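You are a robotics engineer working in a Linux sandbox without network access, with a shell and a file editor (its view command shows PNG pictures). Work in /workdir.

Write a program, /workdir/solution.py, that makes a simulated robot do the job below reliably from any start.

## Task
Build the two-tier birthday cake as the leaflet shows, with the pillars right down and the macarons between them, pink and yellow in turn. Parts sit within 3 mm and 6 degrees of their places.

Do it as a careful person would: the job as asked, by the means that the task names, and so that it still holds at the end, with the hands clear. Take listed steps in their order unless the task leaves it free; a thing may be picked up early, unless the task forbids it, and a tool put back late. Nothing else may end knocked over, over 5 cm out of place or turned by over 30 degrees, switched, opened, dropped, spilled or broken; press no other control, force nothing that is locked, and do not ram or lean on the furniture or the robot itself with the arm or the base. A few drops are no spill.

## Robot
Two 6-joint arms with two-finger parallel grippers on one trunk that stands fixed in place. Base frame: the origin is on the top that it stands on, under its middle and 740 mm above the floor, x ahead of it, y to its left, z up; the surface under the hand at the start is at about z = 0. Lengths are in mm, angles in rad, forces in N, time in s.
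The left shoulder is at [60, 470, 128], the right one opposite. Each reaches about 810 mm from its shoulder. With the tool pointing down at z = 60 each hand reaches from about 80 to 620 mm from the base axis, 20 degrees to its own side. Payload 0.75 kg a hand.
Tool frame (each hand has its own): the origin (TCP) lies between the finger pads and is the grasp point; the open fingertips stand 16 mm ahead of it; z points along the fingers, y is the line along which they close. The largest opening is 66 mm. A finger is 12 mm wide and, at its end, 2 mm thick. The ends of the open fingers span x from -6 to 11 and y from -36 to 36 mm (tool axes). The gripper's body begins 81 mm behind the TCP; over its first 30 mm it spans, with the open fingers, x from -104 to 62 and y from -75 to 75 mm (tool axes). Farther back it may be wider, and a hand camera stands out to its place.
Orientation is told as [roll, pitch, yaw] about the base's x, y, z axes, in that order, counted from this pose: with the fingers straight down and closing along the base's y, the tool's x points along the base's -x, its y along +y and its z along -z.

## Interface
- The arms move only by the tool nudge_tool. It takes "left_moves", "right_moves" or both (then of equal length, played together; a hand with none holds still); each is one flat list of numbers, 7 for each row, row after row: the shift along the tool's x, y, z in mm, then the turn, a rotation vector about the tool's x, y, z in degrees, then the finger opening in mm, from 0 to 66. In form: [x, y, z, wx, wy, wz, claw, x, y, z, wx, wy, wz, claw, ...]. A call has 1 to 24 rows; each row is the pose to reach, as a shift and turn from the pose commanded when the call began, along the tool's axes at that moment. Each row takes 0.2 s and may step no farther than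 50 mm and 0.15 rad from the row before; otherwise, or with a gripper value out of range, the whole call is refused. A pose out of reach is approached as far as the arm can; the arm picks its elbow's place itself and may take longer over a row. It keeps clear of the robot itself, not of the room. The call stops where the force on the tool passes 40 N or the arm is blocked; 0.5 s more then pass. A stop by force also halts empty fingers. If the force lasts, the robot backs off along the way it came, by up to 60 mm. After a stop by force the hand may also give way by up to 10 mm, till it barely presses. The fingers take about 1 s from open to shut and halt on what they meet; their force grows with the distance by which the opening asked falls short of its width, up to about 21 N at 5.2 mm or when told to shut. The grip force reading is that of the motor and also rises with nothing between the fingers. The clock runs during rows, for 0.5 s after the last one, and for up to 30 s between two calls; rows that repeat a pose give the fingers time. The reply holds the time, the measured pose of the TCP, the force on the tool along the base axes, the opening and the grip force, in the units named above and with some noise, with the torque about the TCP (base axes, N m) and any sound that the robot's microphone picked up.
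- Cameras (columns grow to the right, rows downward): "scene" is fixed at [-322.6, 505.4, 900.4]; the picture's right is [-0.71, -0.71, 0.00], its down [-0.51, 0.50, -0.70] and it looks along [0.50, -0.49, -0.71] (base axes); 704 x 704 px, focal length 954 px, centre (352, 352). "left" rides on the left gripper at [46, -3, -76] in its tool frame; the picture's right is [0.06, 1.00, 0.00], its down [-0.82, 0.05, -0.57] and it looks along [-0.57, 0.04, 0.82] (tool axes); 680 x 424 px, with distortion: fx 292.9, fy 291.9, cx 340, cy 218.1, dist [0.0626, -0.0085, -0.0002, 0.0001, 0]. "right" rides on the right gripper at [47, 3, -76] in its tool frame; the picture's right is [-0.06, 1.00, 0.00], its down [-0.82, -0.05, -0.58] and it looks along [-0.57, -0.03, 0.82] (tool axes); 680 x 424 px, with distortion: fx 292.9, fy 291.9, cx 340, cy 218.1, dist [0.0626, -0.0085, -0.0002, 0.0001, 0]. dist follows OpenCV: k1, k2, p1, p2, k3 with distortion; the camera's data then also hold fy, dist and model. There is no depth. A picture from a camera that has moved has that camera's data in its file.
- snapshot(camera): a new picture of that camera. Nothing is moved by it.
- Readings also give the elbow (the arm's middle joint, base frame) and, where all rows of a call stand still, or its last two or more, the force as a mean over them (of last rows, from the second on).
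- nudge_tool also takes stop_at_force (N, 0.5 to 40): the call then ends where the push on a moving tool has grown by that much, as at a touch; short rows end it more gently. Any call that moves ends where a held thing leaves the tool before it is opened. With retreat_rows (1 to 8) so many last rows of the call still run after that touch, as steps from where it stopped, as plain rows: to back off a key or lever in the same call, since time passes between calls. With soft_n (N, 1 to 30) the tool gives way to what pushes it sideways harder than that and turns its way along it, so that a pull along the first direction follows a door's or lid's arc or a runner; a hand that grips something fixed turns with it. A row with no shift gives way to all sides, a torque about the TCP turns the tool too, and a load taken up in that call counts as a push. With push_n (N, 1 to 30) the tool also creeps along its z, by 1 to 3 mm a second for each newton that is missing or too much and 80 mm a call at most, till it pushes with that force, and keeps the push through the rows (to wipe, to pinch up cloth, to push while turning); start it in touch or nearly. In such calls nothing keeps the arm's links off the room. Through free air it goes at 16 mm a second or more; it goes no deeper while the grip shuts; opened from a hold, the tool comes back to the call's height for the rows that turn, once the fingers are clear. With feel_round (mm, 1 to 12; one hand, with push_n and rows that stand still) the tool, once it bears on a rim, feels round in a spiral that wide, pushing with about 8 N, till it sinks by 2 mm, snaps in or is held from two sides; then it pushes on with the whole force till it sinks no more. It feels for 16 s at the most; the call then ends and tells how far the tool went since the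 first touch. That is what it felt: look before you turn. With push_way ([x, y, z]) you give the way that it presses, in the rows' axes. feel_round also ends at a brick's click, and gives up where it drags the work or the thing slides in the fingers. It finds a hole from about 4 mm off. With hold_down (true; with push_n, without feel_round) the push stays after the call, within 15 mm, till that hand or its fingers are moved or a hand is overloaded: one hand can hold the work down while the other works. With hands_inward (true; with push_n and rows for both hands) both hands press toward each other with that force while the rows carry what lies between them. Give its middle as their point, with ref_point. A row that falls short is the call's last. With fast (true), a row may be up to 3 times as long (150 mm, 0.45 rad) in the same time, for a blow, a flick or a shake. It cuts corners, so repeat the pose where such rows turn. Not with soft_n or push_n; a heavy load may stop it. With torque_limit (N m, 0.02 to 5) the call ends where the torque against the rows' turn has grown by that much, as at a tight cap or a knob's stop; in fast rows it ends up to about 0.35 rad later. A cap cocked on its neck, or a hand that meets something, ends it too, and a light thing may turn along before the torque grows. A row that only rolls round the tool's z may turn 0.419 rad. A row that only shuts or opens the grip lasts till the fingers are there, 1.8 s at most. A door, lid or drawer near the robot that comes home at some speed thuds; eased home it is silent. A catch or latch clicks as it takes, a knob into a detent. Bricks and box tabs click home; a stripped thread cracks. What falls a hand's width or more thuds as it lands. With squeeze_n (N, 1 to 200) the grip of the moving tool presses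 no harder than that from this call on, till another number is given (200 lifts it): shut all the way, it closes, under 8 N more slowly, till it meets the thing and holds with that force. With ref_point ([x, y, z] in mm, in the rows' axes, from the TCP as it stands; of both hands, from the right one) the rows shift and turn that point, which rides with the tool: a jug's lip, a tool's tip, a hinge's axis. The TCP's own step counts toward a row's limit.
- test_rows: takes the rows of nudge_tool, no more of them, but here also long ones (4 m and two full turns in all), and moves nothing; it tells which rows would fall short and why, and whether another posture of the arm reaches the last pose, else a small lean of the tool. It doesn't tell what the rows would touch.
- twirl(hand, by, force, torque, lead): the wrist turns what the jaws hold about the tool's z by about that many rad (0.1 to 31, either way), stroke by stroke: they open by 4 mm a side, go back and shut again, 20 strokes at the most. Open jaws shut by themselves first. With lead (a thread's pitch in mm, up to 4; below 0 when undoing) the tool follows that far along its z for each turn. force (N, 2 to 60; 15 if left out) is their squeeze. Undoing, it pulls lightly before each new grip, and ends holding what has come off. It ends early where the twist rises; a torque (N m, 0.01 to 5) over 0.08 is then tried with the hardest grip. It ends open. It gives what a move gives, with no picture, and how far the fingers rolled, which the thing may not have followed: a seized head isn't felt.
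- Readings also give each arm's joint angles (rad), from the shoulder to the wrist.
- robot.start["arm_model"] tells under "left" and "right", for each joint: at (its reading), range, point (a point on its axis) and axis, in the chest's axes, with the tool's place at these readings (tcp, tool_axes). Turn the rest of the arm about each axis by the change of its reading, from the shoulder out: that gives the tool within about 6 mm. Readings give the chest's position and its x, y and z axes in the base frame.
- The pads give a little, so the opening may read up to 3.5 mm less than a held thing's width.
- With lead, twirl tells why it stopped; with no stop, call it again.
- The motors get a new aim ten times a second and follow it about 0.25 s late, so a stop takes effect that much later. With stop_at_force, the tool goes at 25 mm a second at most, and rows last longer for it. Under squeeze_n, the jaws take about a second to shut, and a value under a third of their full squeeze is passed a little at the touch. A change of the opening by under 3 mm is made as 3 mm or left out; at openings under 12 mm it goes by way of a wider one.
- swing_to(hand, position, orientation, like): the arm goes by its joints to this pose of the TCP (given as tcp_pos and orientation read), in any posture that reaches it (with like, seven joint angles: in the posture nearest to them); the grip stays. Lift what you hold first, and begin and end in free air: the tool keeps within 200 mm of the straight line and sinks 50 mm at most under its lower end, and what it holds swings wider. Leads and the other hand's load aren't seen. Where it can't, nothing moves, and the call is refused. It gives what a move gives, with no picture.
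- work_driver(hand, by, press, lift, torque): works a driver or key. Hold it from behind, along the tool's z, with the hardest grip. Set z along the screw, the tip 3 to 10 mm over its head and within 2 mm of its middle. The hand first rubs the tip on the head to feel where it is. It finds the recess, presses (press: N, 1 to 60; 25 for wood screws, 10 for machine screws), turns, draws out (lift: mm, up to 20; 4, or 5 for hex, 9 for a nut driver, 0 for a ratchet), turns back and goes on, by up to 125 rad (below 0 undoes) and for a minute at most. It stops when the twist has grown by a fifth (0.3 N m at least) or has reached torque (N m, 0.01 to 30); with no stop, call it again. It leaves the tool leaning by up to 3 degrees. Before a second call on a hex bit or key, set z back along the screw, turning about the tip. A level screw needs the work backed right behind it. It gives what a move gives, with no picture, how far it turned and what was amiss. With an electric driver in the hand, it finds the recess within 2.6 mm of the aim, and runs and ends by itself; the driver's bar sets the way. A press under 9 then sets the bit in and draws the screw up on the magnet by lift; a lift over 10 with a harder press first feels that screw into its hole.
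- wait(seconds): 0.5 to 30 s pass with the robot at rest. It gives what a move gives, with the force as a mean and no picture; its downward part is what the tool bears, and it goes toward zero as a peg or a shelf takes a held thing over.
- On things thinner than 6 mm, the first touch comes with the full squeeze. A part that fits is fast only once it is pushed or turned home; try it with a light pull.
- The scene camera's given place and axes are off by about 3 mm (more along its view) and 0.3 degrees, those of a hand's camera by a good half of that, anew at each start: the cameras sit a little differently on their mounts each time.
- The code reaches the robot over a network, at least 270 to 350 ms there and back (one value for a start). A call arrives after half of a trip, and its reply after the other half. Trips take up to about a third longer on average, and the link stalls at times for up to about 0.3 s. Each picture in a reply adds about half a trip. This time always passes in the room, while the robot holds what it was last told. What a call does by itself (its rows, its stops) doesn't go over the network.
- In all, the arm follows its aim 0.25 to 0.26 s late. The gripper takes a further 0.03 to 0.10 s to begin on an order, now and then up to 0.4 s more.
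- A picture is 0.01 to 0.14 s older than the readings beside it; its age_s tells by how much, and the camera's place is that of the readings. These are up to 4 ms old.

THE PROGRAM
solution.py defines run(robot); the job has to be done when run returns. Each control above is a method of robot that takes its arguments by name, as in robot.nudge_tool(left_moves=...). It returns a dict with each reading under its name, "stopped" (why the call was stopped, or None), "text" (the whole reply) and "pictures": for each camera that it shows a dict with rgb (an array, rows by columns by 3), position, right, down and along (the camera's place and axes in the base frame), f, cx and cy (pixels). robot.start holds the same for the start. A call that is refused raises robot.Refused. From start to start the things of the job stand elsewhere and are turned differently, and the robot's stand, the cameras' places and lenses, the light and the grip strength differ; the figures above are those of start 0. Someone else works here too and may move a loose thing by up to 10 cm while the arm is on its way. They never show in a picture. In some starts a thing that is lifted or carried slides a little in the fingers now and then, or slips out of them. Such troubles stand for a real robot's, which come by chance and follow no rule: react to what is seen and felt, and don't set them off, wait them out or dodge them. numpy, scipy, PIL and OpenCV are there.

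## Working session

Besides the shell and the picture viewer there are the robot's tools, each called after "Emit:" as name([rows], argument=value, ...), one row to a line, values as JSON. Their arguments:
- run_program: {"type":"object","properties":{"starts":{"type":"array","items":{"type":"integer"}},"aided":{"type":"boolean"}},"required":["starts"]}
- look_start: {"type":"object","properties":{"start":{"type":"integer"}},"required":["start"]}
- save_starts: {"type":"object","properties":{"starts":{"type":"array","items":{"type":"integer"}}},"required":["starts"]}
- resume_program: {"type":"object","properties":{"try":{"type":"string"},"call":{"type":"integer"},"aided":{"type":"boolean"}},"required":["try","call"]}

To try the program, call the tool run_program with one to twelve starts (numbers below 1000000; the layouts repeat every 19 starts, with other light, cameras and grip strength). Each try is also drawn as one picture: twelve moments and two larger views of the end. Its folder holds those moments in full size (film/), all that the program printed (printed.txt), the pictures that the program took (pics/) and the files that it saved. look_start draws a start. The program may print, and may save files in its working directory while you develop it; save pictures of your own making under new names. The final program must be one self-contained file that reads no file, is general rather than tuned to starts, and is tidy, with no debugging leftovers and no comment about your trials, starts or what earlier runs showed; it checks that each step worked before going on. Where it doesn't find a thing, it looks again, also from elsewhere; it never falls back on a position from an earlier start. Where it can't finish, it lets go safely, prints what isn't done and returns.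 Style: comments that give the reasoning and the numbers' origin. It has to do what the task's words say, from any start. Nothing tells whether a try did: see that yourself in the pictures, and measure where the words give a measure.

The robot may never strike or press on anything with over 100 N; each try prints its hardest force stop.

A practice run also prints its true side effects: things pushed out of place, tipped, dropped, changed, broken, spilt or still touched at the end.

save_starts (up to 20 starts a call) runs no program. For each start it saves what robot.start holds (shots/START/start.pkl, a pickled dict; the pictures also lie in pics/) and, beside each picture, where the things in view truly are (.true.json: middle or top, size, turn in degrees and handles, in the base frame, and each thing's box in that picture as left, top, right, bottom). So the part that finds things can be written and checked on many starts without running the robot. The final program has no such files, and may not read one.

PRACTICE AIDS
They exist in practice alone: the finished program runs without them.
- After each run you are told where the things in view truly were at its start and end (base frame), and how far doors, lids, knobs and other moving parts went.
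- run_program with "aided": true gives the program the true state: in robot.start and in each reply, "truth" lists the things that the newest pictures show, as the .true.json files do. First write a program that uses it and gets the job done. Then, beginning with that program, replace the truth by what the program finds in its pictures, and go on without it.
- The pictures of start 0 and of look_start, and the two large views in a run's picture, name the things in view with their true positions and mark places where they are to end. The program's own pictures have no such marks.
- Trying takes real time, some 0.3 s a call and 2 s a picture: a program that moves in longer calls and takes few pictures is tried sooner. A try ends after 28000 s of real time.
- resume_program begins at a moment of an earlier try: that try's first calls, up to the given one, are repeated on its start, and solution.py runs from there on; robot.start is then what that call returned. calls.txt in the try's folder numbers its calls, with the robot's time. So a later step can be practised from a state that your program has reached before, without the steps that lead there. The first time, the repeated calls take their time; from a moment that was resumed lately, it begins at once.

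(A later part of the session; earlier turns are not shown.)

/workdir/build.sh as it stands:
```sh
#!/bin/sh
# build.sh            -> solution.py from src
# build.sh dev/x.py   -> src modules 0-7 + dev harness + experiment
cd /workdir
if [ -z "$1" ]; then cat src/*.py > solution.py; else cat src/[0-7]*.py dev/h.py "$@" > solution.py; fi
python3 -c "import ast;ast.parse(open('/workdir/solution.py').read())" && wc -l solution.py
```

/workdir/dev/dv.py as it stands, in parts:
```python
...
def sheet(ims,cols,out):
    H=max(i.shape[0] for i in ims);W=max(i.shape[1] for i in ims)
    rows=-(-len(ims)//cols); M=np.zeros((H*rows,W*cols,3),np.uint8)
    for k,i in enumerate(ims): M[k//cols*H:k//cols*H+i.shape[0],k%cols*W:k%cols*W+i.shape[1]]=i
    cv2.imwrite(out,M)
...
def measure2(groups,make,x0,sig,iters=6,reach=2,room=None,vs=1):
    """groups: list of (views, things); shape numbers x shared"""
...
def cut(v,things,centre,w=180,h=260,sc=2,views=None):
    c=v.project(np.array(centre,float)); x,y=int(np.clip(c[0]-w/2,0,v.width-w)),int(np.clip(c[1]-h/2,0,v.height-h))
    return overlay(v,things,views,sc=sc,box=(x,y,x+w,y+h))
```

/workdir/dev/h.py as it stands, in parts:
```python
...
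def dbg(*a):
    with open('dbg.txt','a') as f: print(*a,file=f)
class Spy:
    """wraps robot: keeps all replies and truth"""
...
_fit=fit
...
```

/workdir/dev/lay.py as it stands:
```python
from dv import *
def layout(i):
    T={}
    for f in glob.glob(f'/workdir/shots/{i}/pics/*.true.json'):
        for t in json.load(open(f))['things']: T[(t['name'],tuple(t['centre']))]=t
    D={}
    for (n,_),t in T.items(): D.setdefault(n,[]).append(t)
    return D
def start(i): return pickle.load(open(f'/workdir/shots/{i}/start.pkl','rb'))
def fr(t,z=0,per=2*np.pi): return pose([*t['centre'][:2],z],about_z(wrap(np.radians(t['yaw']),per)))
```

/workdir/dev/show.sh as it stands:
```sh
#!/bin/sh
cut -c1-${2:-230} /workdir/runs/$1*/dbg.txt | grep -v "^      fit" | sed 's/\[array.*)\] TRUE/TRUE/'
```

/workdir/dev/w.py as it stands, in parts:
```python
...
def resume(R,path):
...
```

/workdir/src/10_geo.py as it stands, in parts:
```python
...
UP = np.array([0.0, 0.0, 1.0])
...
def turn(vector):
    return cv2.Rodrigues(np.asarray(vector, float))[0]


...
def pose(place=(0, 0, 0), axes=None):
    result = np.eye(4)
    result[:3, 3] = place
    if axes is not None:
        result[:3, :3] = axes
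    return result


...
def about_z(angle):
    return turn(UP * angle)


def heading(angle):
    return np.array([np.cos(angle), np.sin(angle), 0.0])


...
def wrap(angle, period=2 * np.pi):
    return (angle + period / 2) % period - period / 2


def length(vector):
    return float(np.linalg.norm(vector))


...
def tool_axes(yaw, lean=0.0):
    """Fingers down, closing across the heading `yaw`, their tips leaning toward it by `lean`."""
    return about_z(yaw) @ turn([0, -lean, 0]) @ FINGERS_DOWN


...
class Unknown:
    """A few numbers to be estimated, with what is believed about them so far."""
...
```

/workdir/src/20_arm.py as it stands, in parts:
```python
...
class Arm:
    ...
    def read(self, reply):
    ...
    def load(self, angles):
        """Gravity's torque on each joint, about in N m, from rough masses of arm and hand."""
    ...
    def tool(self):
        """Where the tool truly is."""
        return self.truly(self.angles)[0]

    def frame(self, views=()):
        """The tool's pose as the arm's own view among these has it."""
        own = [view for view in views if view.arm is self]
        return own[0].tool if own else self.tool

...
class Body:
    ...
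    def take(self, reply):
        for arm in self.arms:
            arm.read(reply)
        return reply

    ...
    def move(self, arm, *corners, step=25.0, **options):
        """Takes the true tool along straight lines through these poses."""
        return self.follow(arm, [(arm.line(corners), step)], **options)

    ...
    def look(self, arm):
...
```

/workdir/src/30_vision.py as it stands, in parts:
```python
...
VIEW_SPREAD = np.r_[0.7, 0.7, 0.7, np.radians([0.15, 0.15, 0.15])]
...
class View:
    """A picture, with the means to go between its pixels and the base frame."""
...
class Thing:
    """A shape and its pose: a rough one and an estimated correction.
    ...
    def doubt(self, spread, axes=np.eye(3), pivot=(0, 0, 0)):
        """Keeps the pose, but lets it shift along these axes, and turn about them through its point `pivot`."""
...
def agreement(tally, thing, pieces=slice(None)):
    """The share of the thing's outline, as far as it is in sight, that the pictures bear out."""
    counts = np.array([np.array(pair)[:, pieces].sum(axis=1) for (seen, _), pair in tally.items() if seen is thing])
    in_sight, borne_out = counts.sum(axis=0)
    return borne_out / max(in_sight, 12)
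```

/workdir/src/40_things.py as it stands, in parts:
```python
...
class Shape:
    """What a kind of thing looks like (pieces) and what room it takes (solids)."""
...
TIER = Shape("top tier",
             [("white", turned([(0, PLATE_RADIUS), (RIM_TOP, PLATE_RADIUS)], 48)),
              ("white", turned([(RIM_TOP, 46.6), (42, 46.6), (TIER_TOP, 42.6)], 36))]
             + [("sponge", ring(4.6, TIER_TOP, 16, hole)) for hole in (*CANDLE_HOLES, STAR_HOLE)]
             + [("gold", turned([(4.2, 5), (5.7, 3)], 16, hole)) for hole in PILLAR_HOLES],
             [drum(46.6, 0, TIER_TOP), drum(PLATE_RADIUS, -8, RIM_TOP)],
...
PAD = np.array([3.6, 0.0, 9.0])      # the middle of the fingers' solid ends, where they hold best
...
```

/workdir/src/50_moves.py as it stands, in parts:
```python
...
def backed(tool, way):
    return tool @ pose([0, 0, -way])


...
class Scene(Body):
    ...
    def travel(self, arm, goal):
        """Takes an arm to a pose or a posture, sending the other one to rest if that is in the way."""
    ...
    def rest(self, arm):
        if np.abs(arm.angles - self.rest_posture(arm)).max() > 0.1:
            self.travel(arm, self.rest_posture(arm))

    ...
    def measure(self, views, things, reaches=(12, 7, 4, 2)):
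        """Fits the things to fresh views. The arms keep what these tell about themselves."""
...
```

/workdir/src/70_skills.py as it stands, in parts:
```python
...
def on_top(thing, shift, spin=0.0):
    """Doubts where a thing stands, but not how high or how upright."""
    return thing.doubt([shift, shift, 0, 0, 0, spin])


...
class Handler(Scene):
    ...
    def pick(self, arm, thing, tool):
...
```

View /workdir/v/a.png

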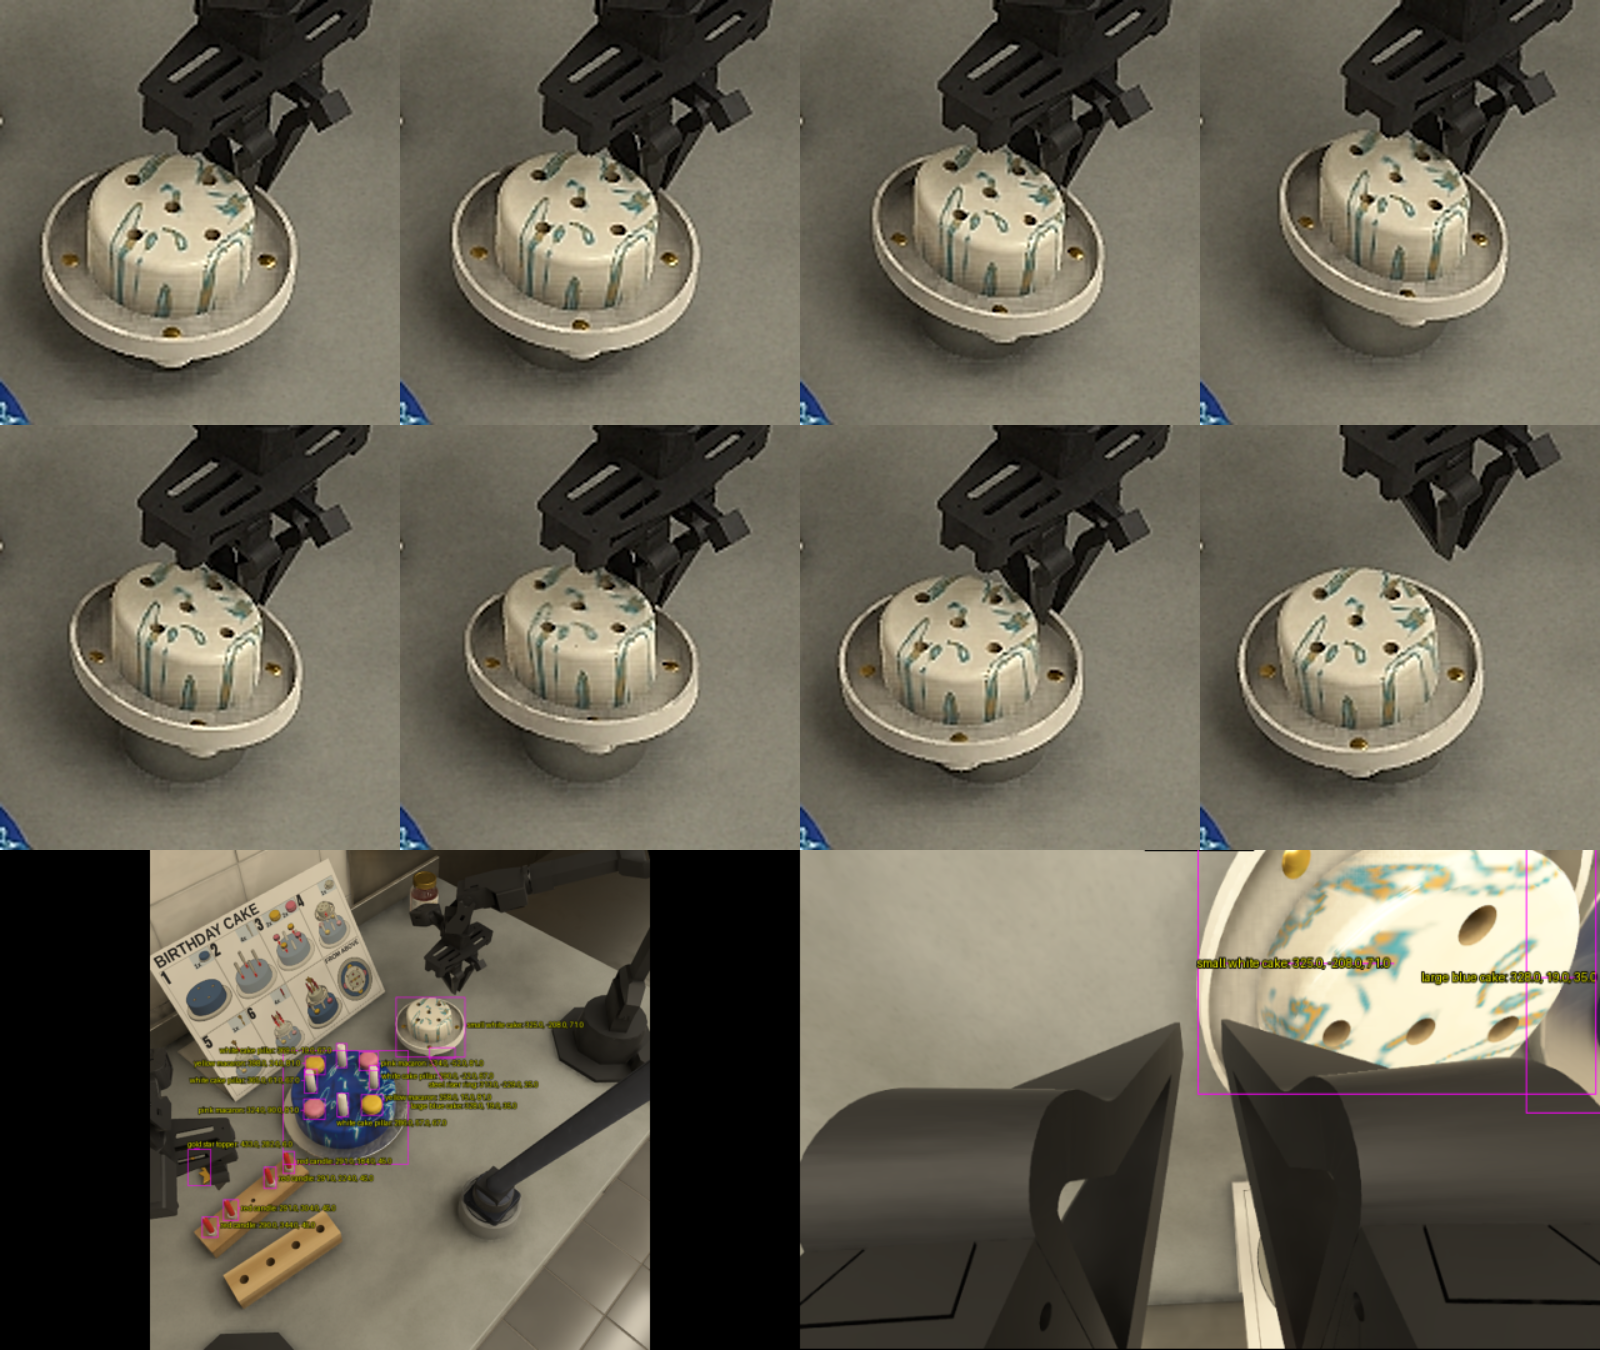

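```bash
cd /workdir
cat > dev/t0.py <<'EOF'
def tier_scale(S,arm,F0,grip_r=70.25):
    """scale along the pinch axis, from the holes in the own view"""
    v=S.look(arm); bestv=None
    for sc in np.arange(0.76,1.021,0.02):
        sh=Shape('t',[(k,(c-[0,-grip_r,0])*[1,sc,1]+[0,-grip_r,0]) for k,c in TIER.pieces],[])
        t=Thing(sh,F0).doubt([2,.7,1,.01,.01,.03]); v.error=Unknown(arm.bias,VIEW_SPREAD*.3)
        a=agreement(_fit([v],[t],(8,4,2)),t)
        if bestv is None or a>bestv[0]: bestv=(round(a,2),round(sc,2))
    return bestv
def to_rim(R,S,tilt=0,depth=7,opening=13):
    arm=S.right; thing=S.tier
    way=-np.pi/2; ax=turn(heading(way+np.pi/2)*np.radians(tilt))@tool_axes(way+np.pi/2,0)
    grip=pose(heading(way)*70.25+UP*depth-ax@[PAD[0],0,16.6],ax)
    arm.opening=opening; S.travel(arm,backed(thing.frame()@grip,60)); S.rest(S.left)
    for w in (60,20):
        S.move(arm,backed(thing.frame()@grip,w)); S.measure([S.look(arm)],[on_top(thing,3,.03)])
    for w in (8,0): S.move(arm,backed(thing.frame()@grip,w),step=4)
def tr(R,arm,tag):
    txt=R.last['text']; R.snapshot(camera='scene'); t=R.truth['small white cake'][0]; r=R.truth.get('steel riser ring',[{'centre':0}])[0]
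    dbg(tag,'t',R.t,'F',arm.force,'gap',arm.read_gap,'tool',arm.tool[:3,3],t['centre'],t['size'],'tilt',t['tilt'],'yaw',t['yaw'],r['centre'],[l for l in txt.split('\n') if 'force:' in l and 'gripper' in l and arm.side in l or 'sound' in l or 'heard' in l])
EOF
cat > dev/e9.py <<'EOF'
def run(robot):
    R=Spy(robot); R.n=251; S=resume(R,'/workdir/runs/012_start3/st08.pkl'); arm=S.right
    to_rim(R,S); tr(R,arm,'at')
    for sq in (6,12,200):
        S.grip(arm,0,sq); tr(R,arm,'shut%d'%sq)
        for k in range(3): S.take(R.wait(seconds=2)); tr(R,arm,'  wait')
        S.grip(arm,13,sq); tr(R,arm,'open')
    S.move(arm,backed(arm.tool,50))
EOF
./build.sh dev/w.py dev/t0.py dev/e9.py
```

```text
1615 solution.py
```

Emit:
resume_program(try="012_start3", call=251, aided=true)

```text
start 3: the program ran to its end; ended at 452 s after 40 calls; force stops 0; side effects: none; picture: runs/018_start3/film.png
truly, at the start (base frame, mm): large blue cake middle [328.0, 19.0, 35.0], turned -87.0 degrees; white cake pillar middle [191.0, 356.0, 59.0], turned -99.0 degrees; white cake pillar middle [184.0, 312.0, 59.0], turned -99.0 degrees; white cake pillar middle [176.0, 267.0, 59.0], turned -99.0 degrees; white cake pillar middle [169.0, 223.0, 59.0], turned -99.0 degrees; pink macaron middle [94.0, -97.0, 11.0], turned -152.0 degrees; yellow macaron middle [136.0, -255.0, 11.0], turned -123.0 degrees; pink macaron middle [268.0, -364.0, 11.0], turned -86.0 degrees; yellow macaron middle [210.0, -200.0, 11.0], turned -115.0 degrees; small white cake middle [315.0, -212.0, 69.0], turned -92.0 degrees; red candle middle [290.0, 344.0, 45.0], turned -90.0 degrees; red candle middle [291.0, 304.0, 45.0], turned -90.0 degrees; red candle middle [291.0, 224.0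, 45.0], turned -90.0 degrees; red candle middle [291.0, 184.0, 45.0], turned -90.0 degrees; gold star topper middle [433.0, 282.0, 6.0], turned -87.0 degrees; steel riser ring middle [315.0, -212.0, 25.0], turned -92.0 degrees
truly, at the end (base frame, mm): large blue cake middle [328.0, 19.0, 35.0], turned -87.0 degrees; white cake pillar middle [369.0, -19.0, 67.0], turned -88.0 degrees; white cake pillar middle [290.0, -22.0, 67.0], turned -102.0 degrees; white cake pillar middle [365.0, 61.0, 67.0], turned -42.0 degrees; white cake pillar middle [286.0, 57.0, 67.0], turned -28.0 degrees; pink macaron middle [324.0, 90.0, 81.0], turned -144.0 degrees; yellow macaron middle [398.0, 24.0, 81.0], turned 4.0 degrees; pink macaron middle [334.0, -52.0, 81.0], turned -117.0 degrees; yellow macaron middle [258.0, 15.0, 81.0], turned -12.0 degrees; small white cake middle [317.0, -216.0, 69.0], turned -94.0 degrees; red candle middle [290.0, 344.0, 45.0], turned -90.0 degrees; red candle middle [291.0, 304.0, 45.0], turned -90.0 degrees; red candle middle [291.0, 224.0, 45.0], turned -90.0 degrees; red candle middle [291.0, 184.0, 45.0], turned -90.0 degrees; gold star topper middle [433.0, 282.0, 6.0], turned -87.0 degrees; steel riser ring middle [317.0, -222.0, 25.0], turned -92.0 degrees
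```

```bash
cd /workdir; dev/show.sh 018 | tail -24
```

```text
at t 408.3 F [0.2 0.3 0.7] gap 12.8 tool [ 319.12 -282.98   72.48] [315.0, -212.0, 69.0] [144.0, 144.0, 54.0] tilt 0 yaw -92.0 [315.0, -212.0, 25.0] ['right_gripper_force: 0.1']
shut6 t 410.4 F [-0.1  0.4  2.5] gap 3.5 tool [ 319.32 -283.18   72.18] [315.0, -213.0, 69.0] [144.0, 144.0, 54.0] tilt 0 yaw -92.0 [315.0, -212.0, 25.0] ['right_gripper_force: 13.9']
  wait t 413.8 F [0.1 1.9 2.6] gap 3.5 tool [ 319.12 -282.78   72.08] [315.0, -212.0, 69.0] [144.0, 144.0, 54.0] tilt 0 yaw -92.0 [315.0, -213.0, 25.0] ['right_gripper_force: 13.4']
  wait t 417.1 F [0.3 2.2 2.2] gap 3.5 tool [ 319.02 -282.78   72.08] [315.0, -212.0, 69.0] [144.0, 144.0, 54.0] tilt 0 yaw -92.0 [315.0, -213.0, 25.0] ['right_gripper_force: 14.0']
  wait t 420.4 F [0.3 0.8 2.4] gap 3.5 tool [ 319.02 -282.88   72.08] [315.0, -212.0, 69.0] [144.0, 144.0, 54.0] tilt 0 yaw -92.0 [315.0, -213.0, 25.0] ['right_gripper_force: 13.7']
open t 422.1 F [0.7 0.4 0.8] gap 13.5 tool [ 319.62 -283.68   71.88] [315.0, -212.0, 69.0] [144.0, 144.0, 54.0] tilt 0 yaw -92.0 [315.0, -213.0, 25.0] ['right_gripper_force: 0.1']
shut12 t 424.6 F [-0.4 -0.1  2.7] gap 3.5 tool [ 319.12 -283.48   71.67] [315.0, -213.0, 69.0] [144.0, 144.0, 54.0] tilt 0 yaw -92.0 [316.0, -214.0, 25.0] ['right_gripper_force: 13.4']
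  wait t 427.9 F [-1.1  0.1  2.5] gap 3.5 tool [ 319.12 -283.48   71.67] [315.0, -213.0, 69.0] [144.0, 144.0, 54.0] tilt 0 yaw -92.0 [316.0, -214.0, 25.0] ['right_gripper_force: 13.9']
  wait t 431.2 F [-1.2  0.2  2.9] gap 3.5 tool [ 319.12 -283.48   71.67] [315.0, -213.0, 69.0] [144.0, 144.0, 54.0] tilt 0 yaw -92.0 [316.0, -214.0, 25.0] ['right_gripper_force: 13.0']
  wait t 434.5 F [-1.   0.5  3.4] gap 3.5 tool [ 319.12 -283.48   71.67] [315.0, -213.0, 69.0] [144.0, 144.0, 54.0] tilt 0 yaw -92.0 [316.0, -214.0, 25.0] ['right_gripper_force: 13.6']
open t 436.3 F [0.7 0.1 1. ] gap 13.5 tool [ 319.83 -283.18   71.39] [316.0, -212.0, 69.0] [144.0, 144.0, 54.0] tilt 0 yaw -92.0 [316.0, -214.0, 25.0] ['right_gripper_force: 0.1']
shut200 t 438.0 F [-0.1  3.3  2.2] gap 3.0 tool [ 319.33 -283.08   71.28] [316.0, -214.0, 69.0] [144.0, 144.0, 54.0] tilt 0 yaw -93.0 [316.0, -214.0, 25.0] ['right_gripper_force: 32.7']
  wait t 441.3 F [0.5 1.6 2. ] gap 2.8 tool [ 319.23 -282.68   71.28] [316.0, -216.0, 69.0] [144.0, 144.0, 54.0] tilt 0 yaw -93.0 [316.0, -221.0, 25.0] ['right_gripper_force: 32.8']
  wait t 444.6 F [0.5 2.  0.5] gap 2.8 tool [ 319.23 -282.68   71.28] [316.0, -217.0, 69.0] [144.0, 144.0, 54.0] tilt 0 yaw -94.0 [316.0, -225.0, 25.0] ['right_gripper_force: 32.6']
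  wait t 447.9 F [ 0.6 -0.5  3.5] gap 2.8 tool [ 319.23 -283.08   71.38] [317.0, -218.0, 69.0] [144.0, 144.0, 54.0] tilt 0 yaw -94.0 [316.0, -226.0, 25.0] ['right_gripper_force: 33.5']
open t 449.6 F [ 0.7 -1.8  3.1] gap 12.5 tool [ 320.43 -285.59   71.18] [318.0, -216.0, 69.0] [144.0, 144.0, 54.0] tilt 0 yaw -94.0 [317.0, -222.0, 25.0] ['right_gripper_force: 0.0']
```

```bash
cd /workdir/dev && cat > b5.py <<'EOF'
from dv import *
import json
def pic(p):
    d=json.load(open(p[:-4]+'.json')); d['rgb']=cv2.imread(p)[...,::-1].copy(); return d
from scipy.optimize import least_squares
run=sys.argv[1]; Ps=sorted(glob.glob('/workdir/runs/%s*/pics/*_scene.png'%run)); ims=[]
x=np.array([1,1.,1]); F=pose([315,-212,50],about_z(np.radians(-2)))
for p in Ps[-int(sys.argv[2]):]:
    v=View(pic(p),128/np.array([125,118,100.])); t=Thing(TIER,F)
    def make(x): t.pieces=[(k,c*x) for k,c in TIER.pieces]
    t.sp=np.array([5,5,3,.02,.02,.05]); t.doubt(t.sp); make(x); _fit([v],[t],(10,6,4)); t.doubt(t.sp)
    x=measure2([([v],[t])],make,x,np.array([.05,.05,.05]),iters=5,reach=3,vs=.01); F=t.frame()
    print(p[-13:],np.round(x,3),F[:3,3],np.degrees(F[:2,2])); ims.append(cut(v,[t],F[:3,3],170,170,sc=2.5))
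sheet(ims[-8:],4,'/workdir/v/a.png')
EOF
python3 b5.py 018 16 | grep png
```

```text
Traceback (most recent call last):
  File "/workdir/dev/b5.py", line 11, in <module>
    t.sp=np.array([5,5,3,.02,.02,.05]); t.doubt(t.sp); make(x); _fit([v],[t],(10,6,4)); t.doubt(t.sp)
                                                                ^^^^
NameError: name '_fit' is not defined. Did you mean: 'fit'?
```

View /workdir/v/a.png

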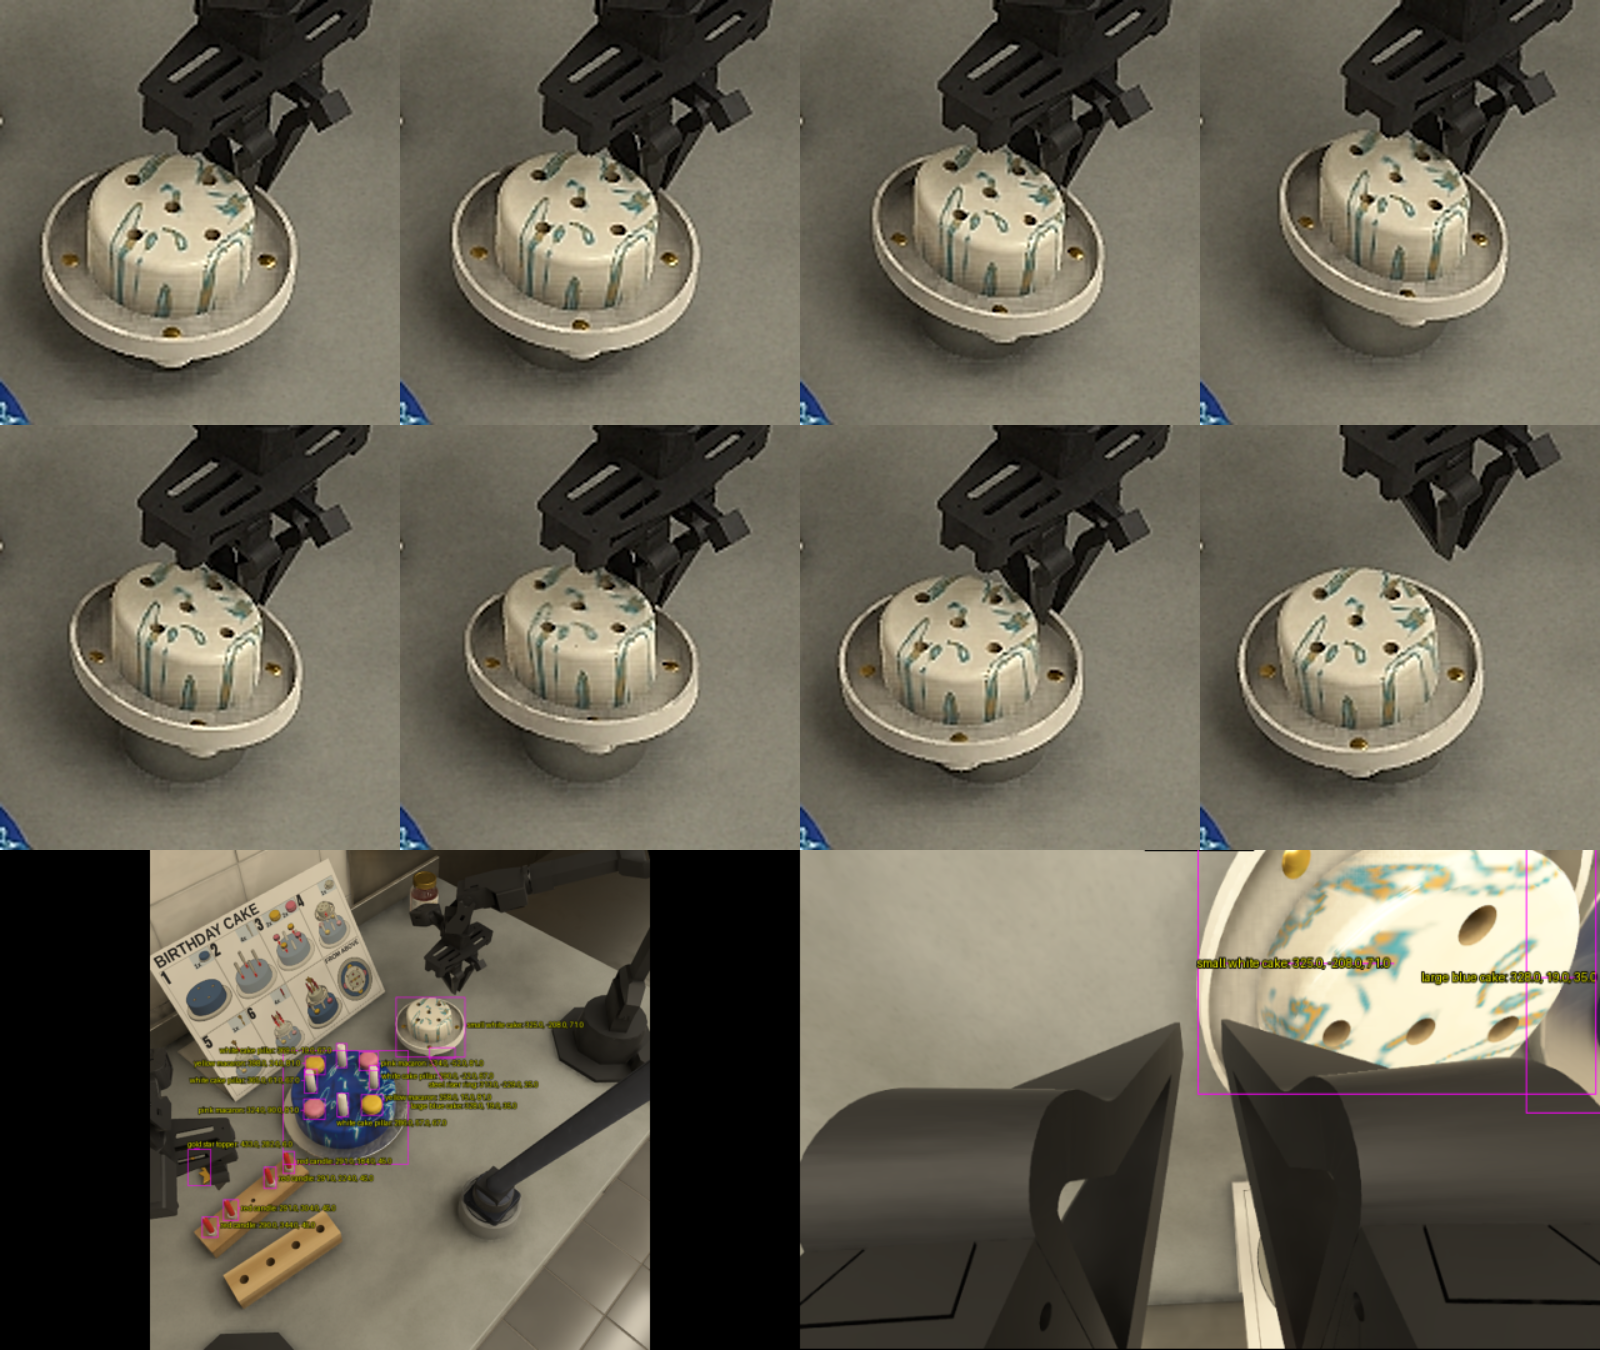

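```bash
cd /workdir/dev && sed -i 's/_fit(/fit(/' b5.py && python3 b5.py 018 16 | grep png; python3 b5.py 017 8 | grep png
```

```text
304_scene.png [1. 1. 1.] [ 315.81 -211.1    48.71] [-0.18 -0.35]
306_scene.png [1.01 0.96 1.  ] [ 320.29 -220.84   41.35] [-0.02 -0.84]
308_scene.png [1.01 0.95 1.01] [ 321.41 -222.59   39.46] [ 0.   -0.75]
310_scene.png [1.01 0.95 1.01] [ 321.94 -223.3    38.67] [-0.15 -0.72]
312_scene.png [1.01 0.95 1.01] [ 321.98 -223.41   38.45] [-0.08 -0.72]
314_scene.png [0.99 0.99 1.04] [ 319.74 -217.33   40.03] [0.5  1.22]
316_scene.png [1.02 0.96 1.01] [ 324.64 -227.37   34.27] [-0.09 -0.68]
318_scene.png [1.02 0.96 1.01] [ 324.93 -227.79   33.78] [-0.05 -0.63]
320_scene.png [1.02 0.96 1.01] [ 325.32 -228.2    33.18] [-0.1  -0.62]
322_scene.png [1.02 0.96 1.01] [ 325.69 -228.74   32.55] [-0.07 -0.58]
324_scene.png [1.01 1.   1.03] [ 324.3  -221.83   34.05] [0.22 0.7 ]
326_scene.png [1.03 0.96 1.02] [ 330.21 -233.01   26.38] [-0.05 -0.79]
328_scene.png [1.04 0.88 1.03] [ 335.46 -245.33   17.38] [ 0.01 -1.34]
330_scene.png [1.05 0.85 1.03] [ 338.97 -252.75   11.53] [-0.17 -1.2 ]
332_scene.png [1.05 0.86 1.03] [ 338.83 -251.59   12.92] [-0.06 -1.14]
334_scene.png [1.04 0.93 1.04] [ 337.11 -242.75   14.37] [1.53 3.31]
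310_scene.png [1. 1. 1.] [ 315.78 -211.08   48.68] [-0.15 -0.38]
312_scene.png [1.01 0.95 1.  ] [ 320.74 -222.     40.7 ] [-0.08 -0.79]
314_scene.png [1.01 0.81 1.  ] [ 320.97 -233.34   40.28] [0.25 0.22]
316_scene.png [1.02 0.78 1.02] [ 328.21 -246.86   37.79] [-0.15  1.14]
318_scene.png [1.01 0.8  1.04] [ 326.4  -239.45   37.77] [2.68 0.53]
320_scene.png [1.02 0.82 1.01] [ 327.8  -236.69   37.33] [ 7.54 -1.74]
322_scene.png [1.04 0.85 0.89] [ 334.01 -228.24   33.51] [ 7.82 -3.92]
324_scene.png [1.04 0.86 0.96] [ 330.42 -223.45   39.08] [ 9.93 -3.71]
```

```bash
cd /workdir
cd dev && cat > b6.py <<'EOF'
from lay import *
exec(open('/workdir/dev/w.py').read())
class Rb: pass
r=Rb(); r.start=start(3); S=Handler(r); a=S.right
print(a.limits.T,a.zero,a.wrist,a.points,a.axes,sep='\n')
for i in range(19):
    T=layout(i); c=T['large blue cake'][0]; t=T['small white cake'][0]
    print(i,c['centre'][:2],round(wrap(c['yaw'],90)),t['centre'][:2],round(wrap(t['yaw'],90)),t.get('handles'),'dl %.0f'%length(np.array(t['centre'][:2])-[60,470]),[ (n,v[0]['centre']) for n,v in T.items() if n in('lid','cake leaflet') or 'jar' in n])
EOF
python3 b6.py
```

```text
[[-3.05 -1.82  0.03 -3.05 -1.83 -3.05]
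 [ 3.05  1.22  3.11  3.05  2.2   3.05]]
[0.89 0.19 1.3  0.   1.67 0.88]
[  -0.09   -0.04 -199.74]
[[  59.91 -470.01   80.1 ]
 [  59.91 -470.01  128.1 ]
 [ 133.02 -379.93  411.1 ]
 [ 258.65 -225.15  427.  ]
 [ 321.47 -147.76  434.9 ]
 [ 320.07 -149.26  330.2 ]]
[[ 0.    0.    1.  ]
 [-0.78  0.63  0.  ]
 [-0.78  0.63  0.  ]
 [ 0.63  0.77  0.08]
 [-0.78  0.63  0.  ]
 [-0.01 -0.01 -1.  ]]
0 [265.0, -46.0] 0 [299.0, -274.0] -16 None dl 781 []
1 [299.0, 59.0] -2 [356.0, -193.0] -12 None dl 726 []
2 [292.0, -92.0] -4 [380.0, -386.0] -20 None dl 914 []
3 [328.0, 19.0] 3 [315.0, -212.0] -2 None dl 728 []
4 [368.0, 6.0] -6 [370.0, -272.0] 19 None dl 804 []
5 [223.0, 12.0] 0 [277.0, -246.0] -3 None dl 748 [('cake leaflet', [544.0, -50.0, 133.0])]
6 [364.0, -35.0] 4 [384.0, -292.0] -6 None dl 828 []
7 [243.0, 63.0] -4 [329.0, -174.0] 20 None dl 698 []
8 [310.0, 0.0] 0 [329.0, -261.0] -23 None dl 779 []
9 [350.0, 57.0] 2 [387.0, -197.0] -37 None dl 743 []
10 [319.0, -40.0] 0 [373.0, -278.0] -8 None dl 811 []
11 [323.0, 7.0] -5 [349.0, -235.0] 24 None dl 762 []
12 [316.0, -49.0] -1 [390.0, -312.0] 1 None dl 849 []
13 [318.0, -31.0] 2 [381.0, -314.0] -7 None dl 847 []
14 [203.0, -37.0] -5 [253.0, -330.0] -24 None dl 823 [('cake leaflet', [479.0, 13.0, 133.0])]
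15 [254.0, -12.0] 5 [384.0, -281.0] 12 None dl 818 [('cake leaflet', [605.0, 0.0, 133.0])]
16 [239.0, -4.0] -9 [267.0, -289.0] -19 None dl 787 []
17 [311.0, 50.0] -15 [437.0, -202.0] -13 None dl 771 []
18 [189.0, -10.0] 5 [257.0, -250.0] -3 None dl 746 [('cake leaflet', [494.0, 95.0, 133.0])]
```

```bash
cd /workdir; ls; ls src dev; wc -l src/*
```

```text
build.sh
dev
pics
runs
shots
solution.py
src
start0
tab.py
v
v_list.txt
dev:
a1.py
a10.py
a11.py
a12.py
a13.py
a14.py
a15.py
a16.py
a17.py
a18.py
a19.py
a2.py
a20.py
a3.py
a4.py
a5.py
a6.py
a7.py
a8.py
a9.py
ana.py
b1.py
b2.py
b3.py
b4.py
b5.py
b6.py
crop.py
dv.py
e1.py
e2.py
e3.py
e4.py
e5.py
e6.py
e7.py
e8.py
e9.py
fits.py
h.py
lay.py
mont.py
resume.txt
show.sh
sub.py
t0.py
w.py
xlib.py

src:
10_geo.py
20_arm.py
30_vision.py
40_things.py
50_moves.py
55_grips.py
70_skills.py
  114 src/10_geo.py
  297 src/20_arm.py
  316 src/30_vision.py
  217 src/40_things.py
  137 src/50_moves.py
  158 src/55_grips.py
  243 src/70_skills.py
 1482 total
```

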